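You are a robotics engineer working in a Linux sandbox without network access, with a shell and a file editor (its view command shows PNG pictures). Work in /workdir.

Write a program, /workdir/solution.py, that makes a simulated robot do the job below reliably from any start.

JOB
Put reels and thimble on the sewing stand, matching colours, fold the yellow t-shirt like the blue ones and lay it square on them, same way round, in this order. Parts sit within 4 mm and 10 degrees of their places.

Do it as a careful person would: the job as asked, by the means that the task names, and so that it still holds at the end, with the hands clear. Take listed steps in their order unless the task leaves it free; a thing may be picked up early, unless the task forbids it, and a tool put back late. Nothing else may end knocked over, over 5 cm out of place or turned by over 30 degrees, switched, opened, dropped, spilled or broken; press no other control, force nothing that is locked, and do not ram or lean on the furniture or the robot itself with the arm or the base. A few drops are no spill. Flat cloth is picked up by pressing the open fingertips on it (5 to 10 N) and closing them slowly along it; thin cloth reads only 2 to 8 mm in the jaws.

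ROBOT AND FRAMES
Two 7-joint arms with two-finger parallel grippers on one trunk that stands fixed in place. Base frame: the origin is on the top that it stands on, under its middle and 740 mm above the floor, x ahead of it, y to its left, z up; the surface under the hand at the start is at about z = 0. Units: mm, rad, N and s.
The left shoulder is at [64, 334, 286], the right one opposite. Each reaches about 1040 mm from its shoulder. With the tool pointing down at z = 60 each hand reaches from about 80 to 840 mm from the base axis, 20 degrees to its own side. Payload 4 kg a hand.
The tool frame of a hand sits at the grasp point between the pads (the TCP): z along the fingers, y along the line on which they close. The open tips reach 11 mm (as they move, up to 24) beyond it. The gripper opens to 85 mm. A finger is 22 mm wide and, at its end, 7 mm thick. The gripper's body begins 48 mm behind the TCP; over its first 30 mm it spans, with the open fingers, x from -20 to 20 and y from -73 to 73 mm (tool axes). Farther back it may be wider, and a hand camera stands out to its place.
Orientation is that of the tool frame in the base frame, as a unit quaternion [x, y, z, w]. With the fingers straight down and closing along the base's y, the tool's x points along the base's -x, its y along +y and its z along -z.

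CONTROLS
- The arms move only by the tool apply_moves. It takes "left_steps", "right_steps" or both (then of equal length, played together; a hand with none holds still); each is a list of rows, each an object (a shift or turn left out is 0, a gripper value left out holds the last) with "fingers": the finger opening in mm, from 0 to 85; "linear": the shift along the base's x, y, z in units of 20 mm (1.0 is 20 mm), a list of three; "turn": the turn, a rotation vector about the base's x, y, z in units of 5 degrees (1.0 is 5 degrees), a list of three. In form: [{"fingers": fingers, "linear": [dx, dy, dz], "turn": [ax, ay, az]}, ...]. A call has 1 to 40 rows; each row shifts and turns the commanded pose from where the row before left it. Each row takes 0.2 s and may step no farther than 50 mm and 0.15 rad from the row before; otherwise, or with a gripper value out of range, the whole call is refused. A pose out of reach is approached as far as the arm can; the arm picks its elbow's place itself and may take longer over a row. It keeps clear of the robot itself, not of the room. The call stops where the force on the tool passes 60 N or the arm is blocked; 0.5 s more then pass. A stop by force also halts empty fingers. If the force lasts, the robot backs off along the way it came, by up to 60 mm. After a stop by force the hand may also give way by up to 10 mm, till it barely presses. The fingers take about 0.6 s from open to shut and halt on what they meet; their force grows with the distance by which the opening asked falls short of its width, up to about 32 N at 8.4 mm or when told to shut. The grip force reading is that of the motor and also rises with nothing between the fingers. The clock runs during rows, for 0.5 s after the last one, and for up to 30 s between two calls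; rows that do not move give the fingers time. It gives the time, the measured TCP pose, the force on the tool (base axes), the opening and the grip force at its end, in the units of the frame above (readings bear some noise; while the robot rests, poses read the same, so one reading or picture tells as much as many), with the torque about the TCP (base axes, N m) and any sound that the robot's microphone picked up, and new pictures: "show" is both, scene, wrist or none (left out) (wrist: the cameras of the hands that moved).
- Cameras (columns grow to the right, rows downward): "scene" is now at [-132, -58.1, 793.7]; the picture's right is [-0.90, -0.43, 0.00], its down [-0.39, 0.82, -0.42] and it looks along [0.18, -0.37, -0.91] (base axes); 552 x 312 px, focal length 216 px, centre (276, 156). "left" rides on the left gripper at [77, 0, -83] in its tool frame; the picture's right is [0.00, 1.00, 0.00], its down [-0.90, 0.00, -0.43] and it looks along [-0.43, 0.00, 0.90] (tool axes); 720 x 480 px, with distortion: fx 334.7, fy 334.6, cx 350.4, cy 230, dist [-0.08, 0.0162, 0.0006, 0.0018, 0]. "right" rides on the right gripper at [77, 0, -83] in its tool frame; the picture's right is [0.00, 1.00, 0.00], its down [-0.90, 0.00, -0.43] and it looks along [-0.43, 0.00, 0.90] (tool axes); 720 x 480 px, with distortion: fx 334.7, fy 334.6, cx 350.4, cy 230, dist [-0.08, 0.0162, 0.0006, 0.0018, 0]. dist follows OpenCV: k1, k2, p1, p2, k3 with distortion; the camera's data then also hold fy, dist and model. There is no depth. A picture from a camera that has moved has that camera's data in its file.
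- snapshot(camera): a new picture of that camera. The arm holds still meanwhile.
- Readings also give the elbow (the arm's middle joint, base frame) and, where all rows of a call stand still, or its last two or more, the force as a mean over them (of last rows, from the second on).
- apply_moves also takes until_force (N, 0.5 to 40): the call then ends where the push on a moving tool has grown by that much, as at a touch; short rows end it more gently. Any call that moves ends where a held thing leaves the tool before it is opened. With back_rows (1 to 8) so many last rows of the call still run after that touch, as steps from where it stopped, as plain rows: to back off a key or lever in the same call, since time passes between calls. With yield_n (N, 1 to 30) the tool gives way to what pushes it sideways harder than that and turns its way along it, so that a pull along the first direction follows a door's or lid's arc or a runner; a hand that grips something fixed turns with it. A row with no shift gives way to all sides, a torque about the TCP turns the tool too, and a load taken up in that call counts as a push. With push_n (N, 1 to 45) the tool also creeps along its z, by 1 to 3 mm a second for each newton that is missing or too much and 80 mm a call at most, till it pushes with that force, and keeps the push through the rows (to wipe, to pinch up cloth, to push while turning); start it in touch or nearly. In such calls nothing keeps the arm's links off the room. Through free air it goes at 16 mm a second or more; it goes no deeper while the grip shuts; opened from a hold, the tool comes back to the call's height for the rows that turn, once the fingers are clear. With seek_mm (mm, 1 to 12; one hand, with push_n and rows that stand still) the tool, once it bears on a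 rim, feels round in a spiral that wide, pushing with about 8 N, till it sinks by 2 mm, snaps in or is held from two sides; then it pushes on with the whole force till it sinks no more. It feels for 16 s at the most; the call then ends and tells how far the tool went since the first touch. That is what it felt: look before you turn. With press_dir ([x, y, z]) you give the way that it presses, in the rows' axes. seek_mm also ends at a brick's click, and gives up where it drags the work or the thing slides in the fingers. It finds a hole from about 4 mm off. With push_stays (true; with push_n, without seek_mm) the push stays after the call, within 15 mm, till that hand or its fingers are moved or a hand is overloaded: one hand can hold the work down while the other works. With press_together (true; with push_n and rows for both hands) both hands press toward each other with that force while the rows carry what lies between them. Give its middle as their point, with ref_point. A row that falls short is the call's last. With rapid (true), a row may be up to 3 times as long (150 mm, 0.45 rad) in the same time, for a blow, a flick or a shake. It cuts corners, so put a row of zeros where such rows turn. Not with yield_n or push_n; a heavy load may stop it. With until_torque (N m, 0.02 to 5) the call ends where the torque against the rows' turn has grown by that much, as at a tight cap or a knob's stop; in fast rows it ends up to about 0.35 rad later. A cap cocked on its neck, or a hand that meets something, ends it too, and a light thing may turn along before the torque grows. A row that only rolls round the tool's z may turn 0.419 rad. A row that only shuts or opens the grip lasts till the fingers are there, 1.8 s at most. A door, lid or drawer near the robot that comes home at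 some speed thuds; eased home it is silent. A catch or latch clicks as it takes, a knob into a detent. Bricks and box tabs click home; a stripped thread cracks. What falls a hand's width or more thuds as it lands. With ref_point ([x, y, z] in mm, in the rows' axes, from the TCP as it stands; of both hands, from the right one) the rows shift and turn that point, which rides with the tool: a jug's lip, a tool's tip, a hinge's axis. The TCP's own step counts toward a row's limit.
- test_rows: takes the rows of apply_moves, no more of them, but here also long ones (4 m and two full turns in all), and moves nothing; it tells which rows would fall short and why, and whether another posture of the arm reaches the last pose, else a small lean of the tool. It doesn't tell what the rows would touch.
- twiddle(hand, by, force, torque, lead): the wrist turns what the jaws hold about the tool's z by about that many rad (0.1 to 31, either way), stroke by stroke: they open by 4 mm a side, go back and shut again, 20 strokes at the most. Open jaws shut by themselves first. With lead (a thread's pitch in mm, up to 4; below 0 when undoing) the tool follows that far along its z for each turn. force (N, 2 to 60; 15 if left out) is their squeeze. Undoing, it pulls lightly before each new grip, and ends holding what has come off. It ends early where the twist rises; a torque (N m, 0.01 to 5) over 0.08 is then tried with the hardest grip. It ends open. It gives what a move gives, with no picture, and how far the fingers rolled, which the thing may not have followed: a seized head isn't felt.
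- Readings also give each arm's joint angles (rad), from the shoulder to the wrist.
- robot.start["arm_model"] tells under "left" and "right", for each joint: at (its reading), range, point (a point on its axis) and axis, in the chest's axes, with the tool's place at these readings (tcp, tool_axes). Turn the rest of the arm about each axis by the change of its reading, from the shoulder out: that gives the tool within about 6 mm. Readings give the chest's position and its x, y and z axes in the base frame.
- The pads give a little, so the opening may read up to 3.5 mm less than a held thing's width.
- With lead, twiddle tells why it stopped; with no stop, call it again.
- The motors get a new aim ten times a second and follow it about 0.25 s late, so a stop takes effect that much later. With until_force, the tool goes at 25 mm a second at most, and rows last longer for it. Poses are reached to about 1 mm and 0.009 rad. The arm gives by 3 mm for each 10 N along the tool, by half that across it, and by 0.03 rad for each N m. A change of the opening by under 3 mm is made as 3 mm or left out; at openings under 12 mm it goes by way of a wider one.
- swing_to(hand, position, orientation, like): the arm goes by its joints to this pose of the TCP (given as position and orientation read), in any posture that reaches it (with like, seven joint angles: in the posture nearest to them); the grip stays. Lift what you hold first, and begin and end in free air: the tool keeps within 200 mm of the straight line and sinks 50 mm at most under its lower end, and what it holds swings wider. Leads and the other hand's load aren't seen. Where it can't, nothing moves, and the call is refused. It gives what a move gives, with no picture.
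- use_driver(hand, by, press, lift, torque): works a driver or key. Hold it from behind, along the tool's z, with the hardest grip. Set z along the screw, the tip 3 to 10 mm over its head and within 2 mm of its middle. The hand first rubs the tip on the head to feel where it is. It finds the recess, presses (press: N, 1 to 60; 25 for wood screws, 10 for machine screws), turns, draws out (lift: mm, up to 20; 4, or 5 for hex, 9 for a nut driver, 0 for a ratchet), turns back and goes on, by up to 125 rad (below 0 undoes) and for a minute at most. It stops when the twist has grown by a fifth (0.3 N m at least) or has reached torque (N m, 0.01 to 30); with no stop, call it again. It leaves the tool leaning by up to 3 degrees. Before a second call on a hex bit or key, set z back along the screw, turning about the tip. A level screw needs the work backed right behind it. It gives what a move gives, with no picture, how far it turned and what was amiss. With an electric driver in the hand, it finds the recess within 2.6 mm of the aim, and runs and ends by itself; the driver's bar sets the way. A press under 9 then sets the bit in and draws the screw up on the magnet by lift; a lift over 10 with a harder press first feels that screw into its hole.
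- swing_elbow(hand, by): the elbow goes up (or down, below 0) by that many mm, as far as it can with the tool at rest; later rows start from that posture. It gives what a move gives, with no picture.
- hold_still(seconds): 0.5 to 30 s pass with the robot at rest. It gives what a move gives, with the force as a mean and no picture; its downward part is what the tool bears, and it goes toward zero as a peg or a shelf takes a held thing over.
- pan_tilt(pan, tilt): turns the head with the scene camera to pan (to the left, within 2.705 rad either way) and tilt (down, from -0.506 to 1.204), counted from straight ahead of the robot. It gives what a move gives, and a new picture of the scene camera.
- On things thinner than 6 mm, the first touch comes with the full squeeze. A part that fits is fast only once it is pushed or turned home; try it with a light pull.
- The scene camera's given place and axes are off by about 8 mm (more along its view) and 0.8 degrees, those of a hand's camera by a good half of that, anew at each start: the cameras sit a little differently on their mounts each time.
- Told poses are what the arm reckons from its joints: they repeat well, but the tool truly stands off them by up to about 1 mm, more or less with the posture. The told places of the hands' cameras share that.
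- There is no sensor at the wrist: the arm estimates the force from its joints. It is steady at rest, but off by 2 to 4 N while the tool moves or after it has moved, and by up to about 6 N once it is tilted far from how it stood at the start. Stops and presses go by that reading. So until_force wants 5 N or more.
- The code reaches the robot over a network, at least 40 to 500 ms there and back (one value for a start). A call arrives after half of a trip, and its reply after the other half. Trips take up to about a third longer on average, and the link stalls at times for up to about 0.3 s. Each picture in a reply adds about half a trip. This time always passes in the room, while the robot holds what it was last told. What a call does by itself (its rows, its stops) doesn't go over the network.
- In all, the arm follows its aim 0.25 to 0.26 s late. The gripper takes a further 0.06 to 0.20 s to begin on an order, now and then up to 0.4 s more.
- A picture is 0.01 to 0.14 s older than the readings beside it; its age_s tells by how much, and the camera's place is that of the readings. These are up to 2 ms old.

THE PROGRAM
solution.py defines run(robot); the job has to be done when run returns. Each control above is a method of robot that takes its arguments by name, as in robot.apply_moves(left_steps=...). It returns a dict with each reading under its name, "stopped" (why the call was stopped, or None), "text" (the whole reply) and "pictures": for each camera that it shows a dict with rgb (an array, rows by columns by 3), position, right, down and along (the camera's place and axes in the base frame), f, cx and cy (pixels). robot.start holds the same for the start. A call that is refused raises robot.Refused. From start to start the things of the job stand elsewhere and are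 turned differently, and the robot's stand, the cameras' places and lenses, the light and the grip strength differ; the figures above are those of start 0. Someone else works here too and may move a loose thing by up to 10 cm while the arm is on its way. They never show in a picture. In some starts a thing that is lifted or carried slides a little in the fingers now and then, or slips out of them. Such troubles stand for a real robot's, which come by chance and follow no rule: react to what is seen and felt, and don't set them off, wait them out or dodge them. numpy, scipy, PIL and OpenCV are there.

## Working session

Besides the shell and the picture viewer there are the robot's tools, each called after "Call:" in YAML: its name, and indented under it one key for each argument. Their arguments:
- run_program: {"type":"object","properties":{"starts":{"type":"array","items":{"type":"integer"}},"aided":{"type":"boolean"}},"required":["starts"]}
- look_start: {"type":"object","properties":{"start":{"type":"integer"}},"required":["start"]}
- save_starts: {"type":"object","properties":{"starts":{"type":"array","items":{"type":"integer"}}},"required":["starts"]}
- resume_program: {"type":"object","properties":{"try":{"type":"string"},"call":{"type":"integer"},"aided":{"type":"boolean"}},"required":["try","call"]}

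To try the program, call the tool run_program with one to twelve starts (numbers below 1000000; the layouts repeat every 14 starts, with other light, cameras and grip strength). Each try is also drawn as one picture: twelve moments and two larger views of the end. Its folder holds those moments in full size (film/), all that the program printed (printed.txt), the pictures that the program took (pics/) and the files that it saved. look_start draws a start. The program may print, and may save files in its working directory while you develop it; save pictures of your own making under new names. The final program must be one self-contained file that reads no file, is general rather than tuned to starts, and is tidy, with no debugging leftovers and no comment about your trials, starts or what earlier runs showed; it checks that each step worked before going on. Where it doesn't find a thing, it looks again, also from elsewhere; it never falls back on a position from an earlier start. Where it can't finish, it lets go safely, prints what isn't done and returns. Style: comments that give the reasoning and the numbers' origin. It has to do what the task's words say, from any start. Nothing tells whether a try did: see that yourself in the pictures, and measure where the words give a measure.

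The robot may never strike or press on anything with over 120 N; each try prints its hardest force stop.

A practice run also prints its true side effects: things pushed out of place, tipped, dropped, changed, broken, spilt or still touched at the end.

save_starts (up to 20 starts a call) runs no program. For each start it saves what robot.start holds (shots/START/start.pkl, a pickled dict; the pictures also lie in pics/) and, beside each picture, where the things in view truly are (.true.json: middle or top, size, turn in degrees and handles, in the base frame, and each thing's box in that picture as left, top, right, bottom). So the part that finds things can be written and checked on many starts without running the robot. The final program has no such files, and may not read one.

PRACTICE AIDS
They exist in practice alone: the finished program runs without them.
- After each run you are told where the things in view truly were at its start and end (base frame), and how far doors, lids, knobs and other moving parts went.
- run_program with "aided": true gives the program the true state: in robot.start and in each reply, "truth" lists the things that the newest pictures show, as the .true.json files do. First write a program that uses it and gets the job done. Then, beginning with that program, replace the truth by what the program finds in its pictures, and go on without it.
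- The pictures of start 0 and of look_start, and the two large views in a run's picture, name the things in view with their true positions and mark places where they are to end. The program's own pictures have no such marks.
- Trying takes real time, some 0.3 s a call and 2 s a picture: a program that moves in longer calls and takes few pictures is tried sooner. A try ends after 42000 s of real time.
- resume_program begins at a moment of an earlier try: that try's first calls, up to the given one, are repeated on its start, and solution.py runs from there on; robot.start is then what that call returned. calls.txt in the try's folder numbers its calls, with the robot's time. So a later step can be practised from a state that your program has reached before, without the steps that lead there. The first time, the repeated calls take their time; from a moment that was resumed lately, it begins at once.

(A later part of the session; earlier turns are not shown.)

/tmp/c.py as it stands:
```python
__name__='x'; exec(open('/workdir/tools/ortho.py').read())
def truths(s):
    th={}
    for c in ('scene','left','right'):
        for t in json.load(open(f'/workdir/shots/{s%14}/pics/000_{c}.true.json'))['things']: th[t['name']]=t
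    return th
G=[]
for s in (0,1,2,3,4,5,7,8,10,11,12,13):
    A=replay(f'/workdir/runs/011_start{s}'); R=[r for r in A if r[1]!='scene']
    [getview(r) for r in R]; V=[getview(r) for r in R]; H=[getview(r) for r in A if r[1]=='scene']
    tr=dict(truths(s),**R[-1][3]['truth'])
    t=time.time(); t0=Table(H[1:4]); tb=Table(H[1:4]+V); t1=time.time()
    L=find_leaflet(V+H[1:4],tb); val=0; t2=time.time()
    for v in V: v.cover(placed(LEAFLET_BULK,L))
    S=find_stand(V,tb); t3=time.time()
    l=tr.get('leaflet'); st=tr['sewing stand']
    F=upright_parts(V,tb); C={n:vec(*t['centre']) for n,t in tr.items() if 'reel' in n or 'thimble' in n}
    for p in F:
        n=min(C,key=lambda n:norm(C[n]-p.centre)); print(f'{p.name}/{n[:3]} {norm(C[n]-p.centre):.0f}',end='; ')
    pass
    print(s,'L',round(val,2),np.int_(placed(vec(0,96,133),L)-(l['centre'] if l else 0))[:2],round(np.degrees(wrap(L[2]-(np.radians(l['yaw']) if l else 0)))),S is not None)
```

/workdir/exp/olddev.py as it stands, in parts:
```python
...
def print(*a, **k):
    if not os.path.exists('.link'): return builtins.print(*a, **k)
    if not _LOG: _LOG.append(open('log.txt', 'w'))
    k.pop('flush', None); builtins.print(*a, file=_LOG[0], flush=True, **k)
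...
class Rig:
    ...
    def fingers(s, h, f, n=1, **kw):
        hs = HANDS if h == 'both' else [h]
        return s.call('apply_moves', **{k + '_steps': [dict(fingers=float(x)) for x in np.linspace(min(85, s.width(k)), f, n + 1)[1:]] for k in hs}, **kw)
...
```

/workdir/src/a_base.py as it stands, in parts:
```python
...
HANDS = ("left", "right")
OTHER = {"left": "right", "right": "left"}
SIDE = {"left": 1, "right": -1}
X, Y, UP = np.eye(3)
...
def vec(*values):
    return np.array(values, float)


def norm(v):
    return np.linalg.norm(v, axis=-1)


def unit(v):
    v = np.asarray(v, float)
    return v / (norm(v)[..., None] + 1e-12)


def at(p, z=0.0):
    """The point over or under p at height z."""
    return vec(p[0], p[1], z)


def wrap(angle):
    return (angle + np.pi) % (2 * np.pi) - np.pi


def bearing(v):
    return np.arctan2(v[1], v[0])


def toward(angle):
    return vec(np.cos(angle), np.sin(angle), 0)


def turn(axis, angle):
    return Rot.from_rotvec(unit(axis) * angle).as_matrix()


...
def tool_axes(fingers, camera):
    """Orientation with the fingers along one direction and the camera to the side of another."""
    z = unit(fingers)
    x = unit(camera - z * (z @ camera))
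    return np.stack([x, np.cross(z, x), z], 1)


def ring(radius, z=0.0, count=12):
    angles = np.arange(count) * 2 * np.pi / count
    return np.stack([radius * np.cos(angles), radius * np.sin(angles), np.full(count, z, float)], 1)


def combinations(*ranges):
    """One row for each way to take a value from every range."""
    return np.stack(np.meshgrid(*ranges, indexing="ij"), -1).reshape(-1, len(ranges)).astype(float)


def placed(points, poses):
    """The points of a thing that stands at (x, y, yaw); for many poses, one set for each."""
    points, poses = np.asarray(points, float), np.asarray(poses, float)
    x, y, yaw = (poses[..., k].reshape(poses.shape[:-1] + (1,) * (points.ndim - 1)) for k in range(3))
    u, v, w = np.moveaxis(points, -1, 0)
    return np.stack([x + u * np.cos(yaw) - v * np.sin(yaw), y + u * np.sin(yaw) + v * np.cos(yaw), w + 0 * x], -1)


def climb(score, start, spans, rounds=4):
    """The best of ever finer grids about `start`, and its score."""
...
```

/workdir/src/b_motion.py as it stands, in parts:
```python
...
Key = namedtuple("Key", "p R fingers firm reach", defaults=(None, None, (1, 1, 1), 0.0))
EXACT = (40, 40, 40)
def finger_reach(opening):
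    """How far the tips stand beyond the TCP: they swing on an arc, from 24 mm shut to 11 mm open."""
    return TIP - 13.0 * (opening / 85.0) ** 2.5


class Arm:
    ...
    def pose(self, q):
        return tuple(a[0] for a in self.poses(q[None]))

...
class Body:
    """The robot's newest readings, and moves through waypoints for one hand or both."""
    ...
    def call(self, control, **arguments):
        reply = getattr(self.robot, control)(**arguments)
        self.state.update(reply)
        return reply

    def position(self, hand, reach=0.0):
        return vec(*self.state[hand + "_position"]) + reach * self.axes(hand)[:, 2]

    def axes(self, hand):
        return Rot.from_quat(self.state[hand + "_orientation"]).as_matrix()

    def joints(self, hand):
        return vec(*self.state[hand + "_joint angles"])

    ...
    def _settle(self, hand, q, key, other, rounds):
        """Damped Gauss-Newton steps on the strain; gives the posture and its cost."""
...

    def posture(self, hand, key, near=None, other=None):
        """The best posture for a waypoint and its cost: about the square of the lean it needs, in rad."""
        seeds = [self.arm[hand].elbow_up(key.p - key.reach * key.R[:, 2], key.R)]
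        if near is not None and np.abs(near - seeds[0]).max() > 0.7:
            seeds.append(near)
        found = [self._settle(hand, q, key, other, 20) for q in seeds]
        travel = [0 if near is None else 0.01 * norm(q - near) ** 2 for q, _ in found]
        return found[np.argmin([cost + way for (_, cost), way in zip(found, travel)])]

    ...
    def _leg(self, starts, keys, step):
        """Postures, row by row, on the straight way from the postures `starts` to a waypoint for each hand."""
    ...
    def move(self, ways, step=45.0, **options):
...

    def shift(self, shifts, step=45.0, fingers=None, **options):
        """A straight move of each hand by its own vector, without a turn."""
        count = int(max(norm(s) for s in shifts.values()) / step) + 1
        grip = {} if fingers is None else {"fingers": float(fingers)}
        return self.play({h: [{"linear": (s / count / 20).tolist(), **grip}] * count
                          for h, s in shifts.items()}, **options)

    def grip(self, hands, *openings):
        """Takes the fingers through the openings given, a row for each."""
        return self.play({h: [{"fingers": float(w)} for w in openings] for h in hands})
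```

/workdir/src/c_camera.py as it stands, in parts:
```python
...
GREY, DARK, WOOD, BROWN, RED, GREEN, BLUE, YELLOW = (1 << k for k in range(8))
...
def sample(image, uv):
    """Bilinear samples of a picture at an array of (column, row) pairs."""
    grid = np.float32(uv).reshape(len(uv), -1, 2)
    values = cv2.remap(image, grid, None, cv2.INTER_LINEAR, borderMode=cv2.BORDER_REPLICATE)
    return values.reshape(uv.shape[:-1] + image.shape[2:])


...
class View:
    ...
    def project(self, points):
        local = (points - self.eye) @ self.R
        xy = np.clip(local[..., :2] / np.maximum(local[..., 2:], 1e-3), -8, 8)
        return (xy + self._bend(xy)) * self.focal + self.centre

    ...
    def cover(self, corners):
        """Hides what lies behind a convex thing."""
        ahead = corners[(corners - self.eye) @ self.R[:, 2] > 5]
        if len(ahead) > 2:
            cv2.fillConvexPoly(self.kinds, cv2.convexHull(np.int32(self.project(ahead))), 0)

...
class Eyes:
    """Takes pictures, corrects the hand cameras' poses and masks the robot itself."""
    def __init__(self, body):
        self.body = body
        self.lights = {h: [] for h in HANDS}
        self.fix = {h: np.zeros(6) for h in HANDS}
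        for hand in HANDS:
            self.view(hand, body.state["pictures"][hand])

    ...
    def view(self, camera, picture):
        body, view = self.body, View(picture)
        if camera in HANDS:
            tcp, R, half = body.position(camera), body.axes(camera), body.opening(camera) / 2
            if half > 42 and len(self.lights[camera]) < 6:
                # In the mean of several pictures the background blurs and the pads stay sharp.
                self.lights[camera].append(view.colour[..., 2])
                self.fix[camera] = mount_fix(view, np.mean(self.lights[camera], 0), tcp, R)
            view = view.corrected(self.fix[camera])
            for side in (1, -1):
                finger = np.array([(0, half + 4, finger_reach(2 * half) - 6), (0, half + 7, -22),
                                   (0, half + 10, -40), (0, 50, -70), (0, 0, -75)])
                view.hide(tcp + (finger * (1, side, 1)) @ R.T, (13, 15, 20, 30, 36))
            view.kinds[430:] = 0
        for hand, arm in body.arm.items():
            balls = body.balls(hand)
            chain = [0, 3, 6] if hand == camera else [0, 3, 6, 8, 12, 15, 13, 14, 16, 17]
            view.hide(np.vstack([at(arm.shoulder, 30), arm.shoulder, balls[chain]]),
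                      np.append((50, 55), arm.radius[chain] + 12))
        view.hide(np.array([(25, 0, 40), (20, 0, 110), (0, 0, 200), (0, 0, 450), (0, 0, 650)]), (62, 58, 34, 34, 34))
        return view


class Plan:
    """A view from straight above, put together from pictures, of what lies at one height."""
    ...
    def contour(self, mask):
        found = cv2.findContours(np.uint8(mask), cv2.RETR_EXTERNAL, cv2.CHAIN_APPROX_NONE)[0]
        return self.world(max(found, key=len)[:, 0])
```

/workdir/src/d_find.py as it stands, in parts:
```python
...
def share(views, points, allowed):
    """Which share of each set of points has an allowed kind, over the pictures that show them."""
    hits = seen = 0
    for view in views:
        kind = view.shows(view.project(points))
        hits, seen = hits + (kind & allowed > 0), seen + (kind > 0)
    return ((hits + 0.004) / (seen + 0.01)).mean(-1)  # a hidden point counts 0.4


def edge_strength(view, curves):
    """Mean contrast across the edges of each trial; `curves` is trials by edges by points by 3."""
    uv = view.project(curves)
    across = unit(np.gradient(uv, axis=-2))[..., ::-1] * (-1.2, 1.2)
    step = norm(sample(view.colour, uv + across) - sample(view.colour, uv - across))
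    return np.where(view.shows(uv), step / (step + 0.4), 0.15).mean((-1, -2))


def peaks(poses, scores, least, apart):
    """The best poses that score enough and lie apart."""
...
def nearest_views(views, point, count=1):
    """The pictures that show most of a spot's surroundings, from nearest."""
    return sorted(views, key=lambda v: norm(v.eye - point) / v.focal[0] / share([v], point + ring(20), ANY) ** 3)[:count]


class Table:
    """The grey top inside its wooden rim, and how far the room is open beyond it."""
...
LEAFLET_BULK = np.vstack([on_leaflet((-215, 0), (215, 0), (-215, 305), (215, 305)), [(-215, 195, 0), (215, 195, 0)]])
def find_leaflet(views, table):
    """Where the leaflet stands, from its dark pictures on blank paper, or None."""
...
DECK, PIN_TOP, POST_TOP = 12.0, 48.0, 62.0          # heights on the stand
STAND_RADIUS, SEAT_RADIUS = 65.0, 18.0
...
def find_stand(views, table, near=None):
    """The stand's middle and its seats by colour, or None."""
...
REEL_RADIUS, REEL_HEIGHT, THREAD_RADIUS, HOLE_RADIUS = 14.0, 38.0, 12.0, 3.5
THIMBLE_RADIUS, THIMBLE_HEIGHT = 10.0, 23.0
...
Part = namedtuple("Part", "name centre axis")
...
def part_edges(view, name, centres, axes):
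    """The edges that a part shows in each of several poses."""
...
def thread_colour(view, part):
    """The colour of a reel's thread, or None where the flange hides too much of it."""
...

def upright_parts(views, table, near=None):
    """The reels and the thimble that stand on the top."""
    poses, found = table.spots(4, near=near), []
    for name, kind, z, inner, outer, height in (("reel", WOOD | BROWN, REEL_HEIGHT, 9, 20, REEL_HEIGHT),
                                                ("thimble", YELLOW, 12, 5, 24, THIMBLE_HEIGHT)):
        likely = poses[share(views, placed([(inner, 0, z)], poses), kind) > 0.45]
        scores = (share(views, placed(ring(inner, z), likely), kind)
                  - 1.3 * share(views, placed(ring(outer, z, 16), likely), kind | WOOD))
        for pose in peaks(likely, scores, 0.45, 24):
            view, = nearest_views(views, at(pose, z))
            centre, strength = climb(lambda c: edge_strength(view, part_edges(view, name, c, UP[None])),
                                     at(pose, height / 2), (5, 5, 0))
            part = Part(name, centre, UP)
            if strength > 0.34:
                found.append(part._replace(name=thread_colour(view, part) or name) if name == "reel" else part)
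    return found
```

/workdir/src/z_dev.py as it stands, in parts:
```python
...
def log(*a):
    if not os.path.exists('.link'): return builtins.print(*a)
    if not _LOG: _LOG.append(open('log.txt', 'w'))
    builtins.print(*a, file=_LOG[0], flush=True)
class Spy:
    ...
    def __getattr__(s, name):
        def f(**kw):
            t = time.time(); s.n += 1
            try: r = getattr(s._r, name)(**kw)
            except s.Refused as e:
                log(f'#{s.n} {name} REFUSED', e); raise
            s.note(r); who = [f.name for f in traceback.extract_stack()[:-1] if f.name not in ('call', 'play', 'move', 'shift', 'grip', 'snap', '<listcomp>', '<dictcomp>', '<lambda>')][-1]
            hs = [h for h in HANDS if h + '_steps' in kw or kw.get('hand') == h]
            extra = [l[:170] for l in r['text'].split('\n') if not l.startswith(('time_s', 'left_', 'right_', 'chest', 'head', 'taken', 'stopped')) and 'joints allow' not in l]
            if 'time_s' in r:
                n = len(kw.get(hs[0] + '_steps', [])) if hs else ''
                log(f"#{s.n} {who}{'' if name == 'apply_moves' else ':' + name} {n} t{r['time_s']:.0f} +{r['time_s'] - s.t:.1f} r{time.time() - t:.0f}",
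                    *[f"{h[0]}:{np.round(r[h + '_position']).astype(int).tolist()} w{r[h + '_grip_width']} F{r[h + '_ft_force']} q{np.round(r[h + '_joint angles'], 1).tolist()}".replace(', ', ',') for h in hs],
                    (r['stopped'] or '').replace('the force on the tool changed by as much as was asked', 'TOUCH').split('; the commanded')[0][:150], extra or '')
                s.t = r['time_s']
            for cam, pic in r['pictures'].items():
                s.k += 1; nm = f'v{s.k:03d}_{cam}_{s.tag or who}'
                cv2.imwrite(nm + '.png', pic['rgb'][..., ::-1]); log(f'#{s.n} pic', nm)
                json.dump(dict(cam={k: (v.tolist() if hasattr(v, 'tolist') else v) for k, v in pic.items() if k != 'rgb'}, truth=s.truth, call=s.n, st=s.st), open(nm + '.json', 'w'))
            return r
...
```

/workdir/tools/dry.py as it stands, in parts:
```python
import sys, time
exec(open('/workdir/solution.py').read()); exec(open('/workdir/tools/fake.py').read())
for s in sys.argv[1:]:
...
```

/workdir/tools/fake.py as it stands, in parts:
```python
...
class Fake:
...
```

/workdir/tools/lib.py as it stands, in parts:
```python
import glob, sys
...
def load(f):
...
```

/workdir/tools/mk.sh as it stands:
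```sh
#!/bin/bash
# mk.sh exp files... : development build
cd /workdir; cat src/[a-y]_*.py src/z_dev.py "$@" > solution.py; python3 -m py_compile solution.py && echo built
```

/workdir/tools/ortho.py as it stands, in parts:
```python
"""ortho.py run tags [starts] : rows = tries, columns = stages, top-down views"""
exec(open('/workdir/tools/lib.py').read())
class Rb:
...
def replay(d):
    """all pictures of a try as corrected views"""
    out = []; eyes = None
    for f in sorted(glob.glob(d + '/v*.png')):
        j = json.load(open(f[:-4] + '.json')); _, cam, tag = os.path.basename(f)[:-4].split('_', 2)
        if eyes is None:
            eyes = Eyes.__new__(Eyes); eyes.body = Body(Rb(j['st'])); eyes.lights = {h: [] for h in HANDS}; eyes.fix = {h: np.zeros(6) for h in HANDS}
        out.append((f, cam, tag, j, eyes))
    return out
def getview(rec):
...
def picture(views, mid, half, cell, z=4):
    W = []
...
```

```bash
cd /workdir; python3 - <<'EOF'
s=open('src/d_find.py').read()
a=s.index("        for pose in peaks(likely, scores, 0.45, 24):")
s=s[:a]+'''        for pose in peaks(likely, scores, 0.45, 24):
            for view in nearest_views(views, at(pose, z), 2):
                centre, strength = climb(lambda c: edge_strength(view, part_edges(view, name, c, UP[None])),
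                                         at(pose, height / 2), (5, 5, 0))
                part = Part(name, centre, UP)
                if strength > 0.36 and (name == "reel" or not in_cloth(view, centre)):
                    found.append(part._replace(name=thread_colour(view, part) or name) if name == "reel" else part)
                    break
    return found
'''
s=s.replace('''def upright_parts(''','''def in_cloth(view, point):
    """Brass has the shirt's colour, but the thimble's patch is under 600 square mm."""
    labels = ndimage.label(view.kinds == YELLOW)[0]
    label = sample(np.float32(labels), np.round(view.project(point + ring(4)))).max()
    return np.count_nonzero(labels == label) * (norm(view.eye - point) / view.focal[0]) ** 2 > 1800


def upright_parts(''')
open('src/d_find.py','w').write(s)

s=open('src/b_motion.py').read()
s=s.replace('''    def shift(self''','''    def _snags(self, hand, way):
        """How deep, summed over the rows of a way, the arm and what it holds would cut into anything."""
        arm, postures, depth = self.arm[hand], {h: self.joints(h) for h in HANDS}, 0.0
        other = self.balls(OTHER[hand])
        for key in way:
            for postures in self._leg(postures, {hand: key}, 45.0):
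                balls = self.balls(hand, postures[hand])
                gap = np.minimum(self.room.gap(balls), (norm(balls[:, None] - other) - arm.radius).min(1))
                depth += np.maximum(arm.radius + 6 - gap, 0)[1:].max()
        return depth

    def travel(self, hand, *keys, **options):
        """A move that goes round whatever stands in the straight way to its first waypoint."""
        here, goal = self.position(hand), keys[0].p
        halfway = self.arm[hand].pose((self.joints(hand) + self.posture(hand, keys[0])[0]) / 2)
        aside, best = unit(np.cross(UP, goal - here)), ([], self._snags(hand, keys[:1]))
        vias = [at(halfway[0], max(here[2], goal[2])), at(halfway[0], 380)]
        for via in vias + [(here + goal) / 2 + d * aside + 40 * UP for d in (110, -110, 240, -240)]:
            if best[1] > 0:
                detour = [Key(via, halfway[1], keys[0].fingers)]
                best = min(best, (detour, self._snags(hand, detour + [keys[0]])), key=lambda way: way[1])
        return self.move({hand: best[0] + list(keys)}, **options)

    def make_way(self, hand, keys):
        """Takes the other arm out of the room that this one needs at these waypoints."""
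        other, radius = OTHER[hand], self.arm[hand].radius
        needed = np.array([self.balls(hand, self.posture(hand, key)[0]) for key in keys])

        def gap(q):
            return (norm(needed[:, :, None] - self.balls(other, q)) - radius - radius[:, None]).min()

        if gap(None) < 110:
            outward = [toward(SIDE[other] * a) for a in (-0.3, 0.1, 0.5, 0.9)]
            rests = [Key(at(self.arm[other].shoulder + r * u, z), tool_axes(-UP, u))
                     for u in outward for r, z in ((300, 450), (450, 380))]
            costs = [cost + max(130 - gap(q), 0) / 100 + 0.01 * norm(q - self.joints(other))
                     for q, cost in (self.posture(other, rest, other=self.balls(hand)) for rest in rests)]
            self.travel(other, rests[np.argmin(costs)])

    def shift(self''')
open('src/b_motion.py','w').write(s)

s=open('src/c_camera.py').read()
s=s.replace("        self.fix = {h: np.zeros(6) for h in HANDS}\n","        self.fix = {h: np.zeros(6) for h in HANDS}\n        self.leaflet = np.zeros((0, 3))\n")
s=s.replace("(62, 58, 34, 34, 34))\n","(62, 58, 34, 34, 34))\n        view.cover(self.leaflet)\n")
open('src/c_camera.py','w').write(s)
s=open('tools/ortho.py').read()
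s=s.replace("eyes.lights = {h: [] for h in HANDS};","eyes.lights = {h: [] for h in HANDS}; eyes.leaflet = np.zeros((0, 3));")
open('tools/ortho.py','w').write(s)
s=open('src/z_dev.py').read()
s=s.replace("call=s.n, st=s.st)","call=s.n, st=s.st, **({'fix': {h: EYES.fix[h].tolist() for h in HANDS}} if 'EYES' in globals() else {}))")
s=s.replace("'snap', '<listcomp>'","'snap', 'travel', 'look', '<listcomp>'")
open('src/z_dev.py','w').write(s)
EOF
python3 /tmp/c.py
cat > src/e_scene.py <<'EOF'


# ---------------------------------------------------------------- the survey

DOWN = tool_axes(-UP, X)
CAMERA = vec(77, 0, -83)    # a hand camera's place in its tool frame


def leaning(yaw, lean=0.0):
    """Fingers down with the camera toward `yaw`; a lean swings the fingers to the camera's side and lifts it."""
    return turn(UP, yaw) @ turn(Y, -lean) @ DOWN


class Scene:
    """The robot with what it knows of the top and the larger things on it."""

    def __init__(self, robot):
        self.body = Body(robot)
        self.eyes = Eyes(self.body)
        self.table = self.stand = None

    def explore(self):
        """Finds the top with the head alone, so that the hands know where they may go to look closer."""
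        room = self.body.room
        sweep = [self.eyes.view("scene", self.body.call("pan_tilt", pan=pan, tilt=1.15)["pictures"]["scene"])
                 for pan in (-1.1, 1.1, 0)]
        self.table = Table(sweep)
        room.low, room.high = self.table.walls
        views = self.survey()
        self.table = Table(sweep + views)
        room.low, room.high = self.table.walls
        leaflet = find_leaflet(sweep + views, self.table)
        if leaflet is not None:
            # Its print shows a stand and reels, so it is masked in every picture.
            self.eyes.leaflet = placed(LEAFLET_BULK, leaflet)
            rows = ((25, 30, 75), (75, 35, 170), (150, 50, 270))  # from the foot: distance, radius, height
            room.things["leaflet"] = [(*placed((along, back, 0), leaflet)[:2], radius, height)
                                      for back, radius, height in rows for along in range(-180, 181, 45)]
            for view in views:
                view.cover(self.eyes.leaflet)
        return views

    def survey(self, variant=0):
        """Pictures of the whole top from four places along it; each variant looks from other sides."""
        (_, right), (front, left) = self.table.edges
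        x = np.clip(front - 110, 330, 400) - (0, 50, 50, -60)[variant % 4]
        stations = np.linspace(left - 190, right + 190, 4)
        views = []
        for ys in (stations[1::2], stations[::2]):
            yaw = (0, 1.1, -1.1, 0)[variant % 4]
            lean = 0.45 - np.arctan2(x + CAMERA[0] - self.table.middle[0], 500) if yaw == 0 else 0.15
            reply = self.body.move({h: Key(vec(x, y, 420), leaning(yaw, lean), 85) for h, y in zip(HANDS, ys)},
                                   show="wrist")
            views += [self.eyes.view(h, reply["pictures"][h]) for h in HANDS]
        return views

    def note_cloth(self, views):
        """Tells the planner where the shirts lie."""
        plan = Plan(views, self.table.middle, np.ptp(self.table.edges, axis=0) / 2, cell=6.0, z=20.0)
        for name, kind, height in (("pile", BLUE, 45), ("shirt", YELLOW, 65)):
            patch = plan.patch(plan.kinds == kind)
            if patch.any():
                rim = plan.contour(patch)[::4]
                self.body.room.things[name] = [(*(p + 12 * unit(rim.mean(0) - p))[:2], 15, height) for p in rim]

    def note_stand(self, stand):
        self.stand = stand
        self.body.room.things["stand"] = [(*stand.middle[:2], STAND_RADIUS - 6, DECK + REEL_HEIGHT),
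                                          (*stand.middle[:2], THIMBLE_RADIUS, POST_TOP + 3)]

    def look_from(self, hand, key):
        return self.eyes.view(hand, self.body.travel(hand, key, show="wrist")["pictures"][hand])
EOF
cat > src/f_parts.py <<'EOF'


# ---------------------------------------------------------------- reels and thimble

YAWS = np.arange(16) * np.pi / 8


def size(name):
    """Width and height of a part."""
    return (2 * THIMBLE_RADIUS, THIMBLE_HEIGHT) if name == "thimble" else (2 * REEL_RADIUS, REEL_HEIGHT)


def grip_reach(height, lean):
    """How far beyond the TCP a part's middle sits when the 22 mm wide fingertips stay 3 mm over its foot."""
    return finger_reach(25) - (height / 2 - 3 - 11 * np.sin(abs(lean))) / np.cos(lean)


def viewpoint(spot, R, angle, distance, fingers=None):
    """The hand's place from which its camera sees a spot this far off the fingers' direction."""
    return Key(spot - R @ (CAMERA + distance * vec(-np.sin(angle), 0, np.cos(angle))), R, fingers)


def best_yaw(body, hand, centre, lean, reach, opening):
    """The easiest way round to hold an upright part at a place, and its cost."""
    trials = []
    for yaw in YAWS:
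        key = Key(centre, leaning(yaw, lean), None, EXACT, reach)
        q, cost = body.posture(hand, key)
        pads = centre + np.outer((1, -1), key.R[:, 1]) * (opening / 2 + 4)
        trials.append((cost + 0.01 * q[6] ** 2 + 0.01 * (np.maximum(22 - body.room.gap(pads), 0) ** 2).sum(), key))
    return min(trials, key=lambda trial: trial[0])


def plan_transfer(body, part, goal):
    """Hand, lean and the grips at both ends.  Close to its own foot an arm can only come in leaning."""
    width, height = size(part.name)
    plans = []
    for lean in (0, 0.2, 0.4, 0.55, 0.7):
        for hand in sorted(HANDS, key=lambda h: norm(body.arm[h].shoulder - goal)):
            if not plans or min(plans, key=lambda plan: plan[0])[0] > 0.25 + lean:
                reach = grip_reach(height, lean)
                (cost, take), (more, put) = (best_yaw(body, hand, part.centre, lean, reach, width + 22),
                                             best_yaw(body, hand, goal, lean, reach, 1000))
                plans.append((cost + more + lean, hand, lean, take, put))
    return min(plans, key=lambda plan: plan[0])
EOF
cat > /tmp/d.py <<'EOF'
exec(open('/workdir/tools/lib.py').read()); exec(open('/workdir/tools/fake.py').read())
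__name__='x'; exec(open('/workdir/tools/ortho.py').read())
W={}
for s in (0,1,2,3,4,5,7,8,10,11,12,13):
    A=replay(f'/workdir/runs/011_start{s}'); R=[r for r in A if r[1]!='scene']
    [getview(r) for r in R]; V=[getview(r) for r in R]; H=[getview(r) for r in A if r[1]=='scene']
    sc=Scene(Fake(s)); it=iter(H[1:4]); sc.eyes.view=lambda *a: next(it); sc.body.call=lambda *a,**k:{'pictures':{'scene':0}}; sc.survey=lambda: V
    sc.explore(); sc.note_cloth(V); sc.note_stand(find_stand(V,sc.table)); t=time.time(); print(s,end=' ')
    P=[p for p in upright_parts(V,sc.table) if norm(at(p.centre-sc.stand.middle))>70]
    W[s]=dict(edges=sc.table.edges,walls=sc.table.walls,things=sc.body.room.things,truth=R[-1][3]['truth'])
    for n,tr in R[-1][3]['truth'].items():
        if 'reel' in n or 'thimble' in n:
            name='thimble' if 'thimble' in n else n.split()[0]; goal=at(sc.stand.middle,52) if name=='thimble' else sc.stand.seats[name]+19*UP
            c,h,lean,a,b=plan_transfer(sc.body,Part(name,vec(*tr['centre']),UP),goal); print(f'{name[:3]} {h[0]} {lean} {c:.2f};',end=' ')
    print(round(time.time()-t,1))
pickle.dump(W,open('/workdir/tools/worlds.pkl','wb'))
EOF
OMP_NUM_THREADS=1 python3 /tmp/d.py
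```

```text
reel/gre 0; reel/blu 1; red/red 1; white/whi 1; thimble/bra 2; 0 L 0 [0 8] -1 True
blue/blu 4; reel/red 1; reel/whi 2; green/gre 3; thimble/bra 3; 1 L 0 [ 9 14] -1 True
reel/blu 3; green/gre 4; white/whi 4; red/red 1; thimble/bra 1; 2 L 0 [ 5 10] -1 True
reel/red 2; reel/whi 2; reel/gre 2; blue/blu 3; thimble/bra 1; 3 L 0 [-3 -1] -3 True
blue/blu 1; white/whi 0; reel/gre 2; reel/red 0; thimble/bra 2; 4 L 0 [ -47 -628] 80 True
reel/blu 3; green/gre 3; red/red 3; reel/whi 4; thimble/bra 3; 5 L 0 [-220 -177] 82 True
blue/blu 5; red/red 5; green/gre 3; white/whi 4; thimble/bra 5; 7 L 0 [ 0 -6] -1 True
green/gre 3; blue/blu 4; white/whi 3; reel/red 4; thimble/bra 3; 8 L 0 [-175 -587] 88 True
green/gre 2; blue/blu 3; white/whi 3; red/red 3; blue/whi 248; thimble/bra 5; 10 L 0 [-224 -156] 93 True
reel/blu 3; green/gre 2; reel/whi 3; red/red 3; thimble/bra 3; 11 L 0 [6 7] -1 True
reel/red 6; blue/blu 2; white/whi 7; reel/gre 5; thimble/bra 9; 12 L 0 [ 3 16] -2 True
reel/whi 2; white/gre 1; reel/red 1; blue/blu 1; thimble/bra 3; 13 L 0 [ -95 -646] 85 True
0 gre r 0 99.32; blu r 0 95.85; red r 0.4 37.40; whi r 0 16.78; thi r 0.2 64.55; 14.9
1 gre r 0 0.98; blu r 0 0.12; red r 0 1.09; whi r 0 0.01; thi r 0 0.01; 6.4
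2 gre r 0.2 23.81; blu r 0.2 122.70; red r 0 53.20; whi r 0 24.10; thi r 0 63.51; 13.6
3 gre r 0 46.07; blu r 0 26.56; red r 0 9.25; whi r 0.2 1.12; thi r 0.7 25.12; 14.5
4 gre r 0 0.24; blu r 0 9.49; red r 0 0.00; whi r 0 0.10; thi r 0 0.00; 3.5
5 gre l 0 0.08; blu l 0 4.56; red l 0.2 37.74; whi r 0.55 21.22; thi l 0 17.20; 8.9
7 gre l 0.4 0.58; blu l 0.2 9.89; red l 0.2 11.50; whi l 0 0.00; thi l 0.4 0.59; 8.9
8 gre r 0 157.97; blu r 0.2 161.33; red r 0 44.42; whi r 0 67.74; thi r 0 109.36; 16.3
10 gre l 0.2 20.63; blu r 0.2 8.01; red l 0.2 83.42; whi l 0 56.00; thi l 0.4 44.49; 13.4
11 gre r 0.2 0.32; blu r 0 6.21; red r 0.2 0.33; whi r 0.4 0.75; thi r 0 0.34; 10.8
12 gre r 0 118.31; blu r 0 22.85; red r 0 12.58; whi r 0.2 24.10; thi r 0 51.84; 23.2
13 gre r 0.2 53.41; blu r 0 159.94; red r 0 58.50; whi r 0.2 17.34; thi r 0 70.32; 23.4
```

```bash
cd /workdir; python3 - <<'EOF'
s=open('src/f_parts.py').read()
a=s.index("def best_yaw"); 
s=s[:a]+'''def best_yaw(body, hand, centre, lean, reach, span=None):
    """The easiest way round to hold an upright part at a place, and its cost; `span` is that of the open fingers."""
    trials = []
    for yaw in YAWS:
        key = Key(centre, leaning(yaw, lean), None, EXACT, reach)
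        q, cost = body.posture(hand, key, rounds=6)
        if span:
            pads = centre + np.outer((0.5, -0.5), span * key.R[:, 1])
            cost += 0.005 * (np.maximum(22 - body.room.gap(pads), 0) ** 2).sum()
        trials.append((cost + 0.01 * q[6] ** 2, key))
    return min(trials, key=lambda trial: trial[0])


def plan_transfer(body, part, goal):
    """Hand, lean and the grips at both ends.  Close to its own foot an arm can only come in leaning."""
    width, height = size(part.name)
    plans = []
    for lean in (0, 0.2, 0.4, 0.55, 0.7):
        for hand in sorted(HANDS, key=lambda h: norm(body.arm[h].shoulder - goal)):
            if not plans or min(plans, key=lambda plan: plan[0])[0] > 0.25 + 3 * lean ** 2:
                reach = grip_reach(height, lean)
                cost, take = best_yaw(body, hand, part.centre, lean, reach, width + 30)
                more, put = best_yaw(body, hand, goal, lean, reach)
                plans.append((cost + more + 3 * lean ** 2, hand, lean, take, put))
    return min(plans, key=lambda plan: plan[0])
'''
open('src/f_parts.py','w').write(s)
s=open('src/b_motion.py').read()
s=s.replace("def posture(self, hand, key, near=None, other=None):","def posture(self, hand, key, near=None, other=None, rounds=20):").replace("self._settle(hand, q, key, other, 20)","self._settle(hand, q, key, other, rounds)")
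open('src/b_motion.py','w').write(s)
EOF
OMP_NUM_THREADS=1 python3 /tmp/d.py
```

```text
0 gre r 0 0.00; blu r 0 0.00; red r 0.4 0.69; whi r 0 0.21; thi r 0.2 0.22; 3.2
1 gre r 0 0.00; blu r 0 0.11; red r 0 0.24; whi r 0 0.00; thi r 0 0.00; 1.2
2 gre r 0.2 0.31; blu r 0.2 0.23; red r 0 0.00; whi r 0 0.29; thi r 0 0.00; 3.3
3 gre r 0 0.27; blu r 0 0.00; red r 0 0.26; whi r 0.2 0.20; thi r 0.4 1.53; 4.6
4 gre r 0 0.24; blu r 0 0.24; red r 0 0.00; whi r 0 0.00; thi r 0 0.00; 0.7
5 gre l 0 0.02; blu l 0 0.15; red l 0.2 0.23; whi l 0 0.22; thi l 0 0.21; 2.1
7 gre l 0.2 0.69; blu l 0 0.32; red l 0.2 0.21; whi l 0 0.00; thi l 0.4 0.65; 3.1
8 gre r 0 0.00; blu r 0 0.36; red r 0 0.00; whi r 0 0.07; thi r 0 0.00; 0.9
10 gre l 0 0.37; blu r 0.2 0.26; red l 0.2 0.34; whi l 0.2 0.22; thi l 0.2 0.31; 2.7
11 gre r 0.2 0.24; blu r 0 0.26; red r 0.2 0.24; whi r 0.2 0.29; thi r 0 0.33; 2.5
12 gre r 0 0.02; blu r 0 0.00; red r 0 0.15; whi r 0.2 0.23; thi r 0 0.00; 1.1
13 gre r 0 0.31; blu r 0 0.00; red r 0 0.22; whi r 0.2 0.24; thi r 0 0.00; 1.4
```

```bash
cd /workdir; cat >> src/f_parts.py <<'EOF'


def held_pose(view, body, hand, name, centre, axis):
    """Where a part sits in the fingers, which let it slide and swing only in their own plane."""
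    R = body.axes(hand)

    def poses(trials):
        return (centre + trials[:, :1] * R[:, 0] + trials[:, 1:2] * R[:, 2],
                Rot.from_rotvec(trials[:, 2:] * R[:, 1]).apply(axis))

    def score(trials):
        return edge_strength(view, part_edges(view, name, *poses(trials))) - 0.002 * norm(trials * (1, 1, 30))

    trials = combinations(np.arange(-8, 8.1, 0.8), np.arange(-6, 14.1, 0.8), np.arange(-0.3, 0.31, 0.1))
    best, strength = climb(score, trials[score(trials).argmax()], (1, 1, 0.07))
    log('   HELD', best * (1, 1, 57), round(strength, 2))
    return Part(name, *(a[0] for a in poses(best[None])))
EOF
cat > exp/r1.py <<'EOF'

def true(name):
    t = SPY.truth['brass thimble' if name == 'thimble' else 'sewing stand' if name == 'stand' else name + ' thread reel']; return vec(*t['centre']), t
def run(robot):
    global EYES
    sc = Scene(Spy(robot)); b = sc.body; EYES = sc.eyes
    n = int(os.getcwd().split('start')[-1]) // 14
    views = sc.explore(); sc.note_cloth(views); sc.note_stand(find_stand(views, sc.table))
    parts = [p for p in upright_parts(views, sc.table) if norm(at(p.centre - sc.stand.middle)) > 72]
    log('   PARTS', [(p.name, p.centre) for p in parts])
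    for k, part in enumerate(parts):
        goal = lambda name: at(sc.stand.middle, 53) if name not in THREADS else sc.stand.seats[name] + 19 * UP
        cost, h, lean, take, put = plan_transfer(b, part, goal(part.name))
        for _ in range(2):
            b.make_way(h, [take, put]); SPY.tag = 'part'
            view = sc.look_from(h, viewpoint(part.centre, take.R, lean + 0.47 if lean < .3 else lean - 0.42, 200, 85))
            was = part
            part = min([p for p in upright_parts([view], sc.table, part.centre) if (p.name == 'thimble') == (part.name == 'thimble')], key=lambda p: norm(p.centre - part.centre))
            log('   PART', part.name, h, lean, part.name != 'reel' and part.centre - true(part.name)[0])
            if part.name == was.name or part.name == 'reel': part = part._replace(name=was.name); break
            cost, h, lean, take, put = plan_transfer(b, part, goal(part.name))
        w, ht = size(part.name); take = take._replace(p=part.centre, fingers=w + 22); SPY.tag = 'close'
        b.move({h: take._replace(p=take.p + (ht + 6) * UP)}, show='wrist' if part.name == 'thimble' else 'none')
        b.move({h: take}, step=5, until_force=10)
        b.grip([h], w - 10)
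        b.shift({h: 85 * UP}, step=30)
        if n > 0 and (k < 2 or k == 4) or n > 1:
            b.move({h: Key(at(part.centre, 50 + 10 * k), turn(take.R[:, 1], -0.3 * (k % 2) - 0.2) @ take.R, None, EXACT, take.reach)}); b.grip([h], 85); b.call('hold_still', seconds=2); SPY.tag = 'drop'
            sc.look_from(h, viewpoint(part.centre, take.R, 0.3, 300, 85)); c, t = true(part.name); log('   DROP', c - part.centre, t['tilt'])
            if c[2] > 0: sc.look_from(h, viewpoint(c, take.R, 0.45, 170, 85))
            continue
        SPY.tag = 'stand'
        view = sc.look_from(h, viewpoint(sc.stand.middle, put.R, 0.26, 215))
        st = find_stand([view], sc.table, sc.stand.middle); c, t = true('stand')
        log('   STAND', st and (st.middle - c, np.degrees(wrap(bearing(st.seats['green'] - st.middle) - np.radians(t['yaw'] + 45)))))
        if st: sc.note_stand(st)
        held = held_pose(view, b, h, part.name, b.position(h, take.reach), b.axes(h) @ take.R.T @ UP)
        put = put._replace(p=goal(part.name)); top = POST_TOP if part.name == 'thimble' else PIN_TOP; SPY.tag = 'over'
        b.move({h: [put._replace(p=at(put.p, 72 + ht / 2)), put._replace(p=at(put.p, top + 8 + ht / 2))]}, show='wrist')
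        log('   OVER', b.position(h, put.reach) - put.p)
        b.move({h: put._replace(p=put.p - 8 * UP)}, step=4, until_force=6)
        log('   DOWN', b.position(h, put.reach) - put.p)
        b.grip([h], w + 16); SPY.tag = 'after'
        b.shift({h: 90 * UP}, step=30, show='wrist'); c, t = true(part.name); log('   SEATED', c - put.p, t['tilt'])
EOF
tools/mk.sh exp/r1.py
```

```text
built
```

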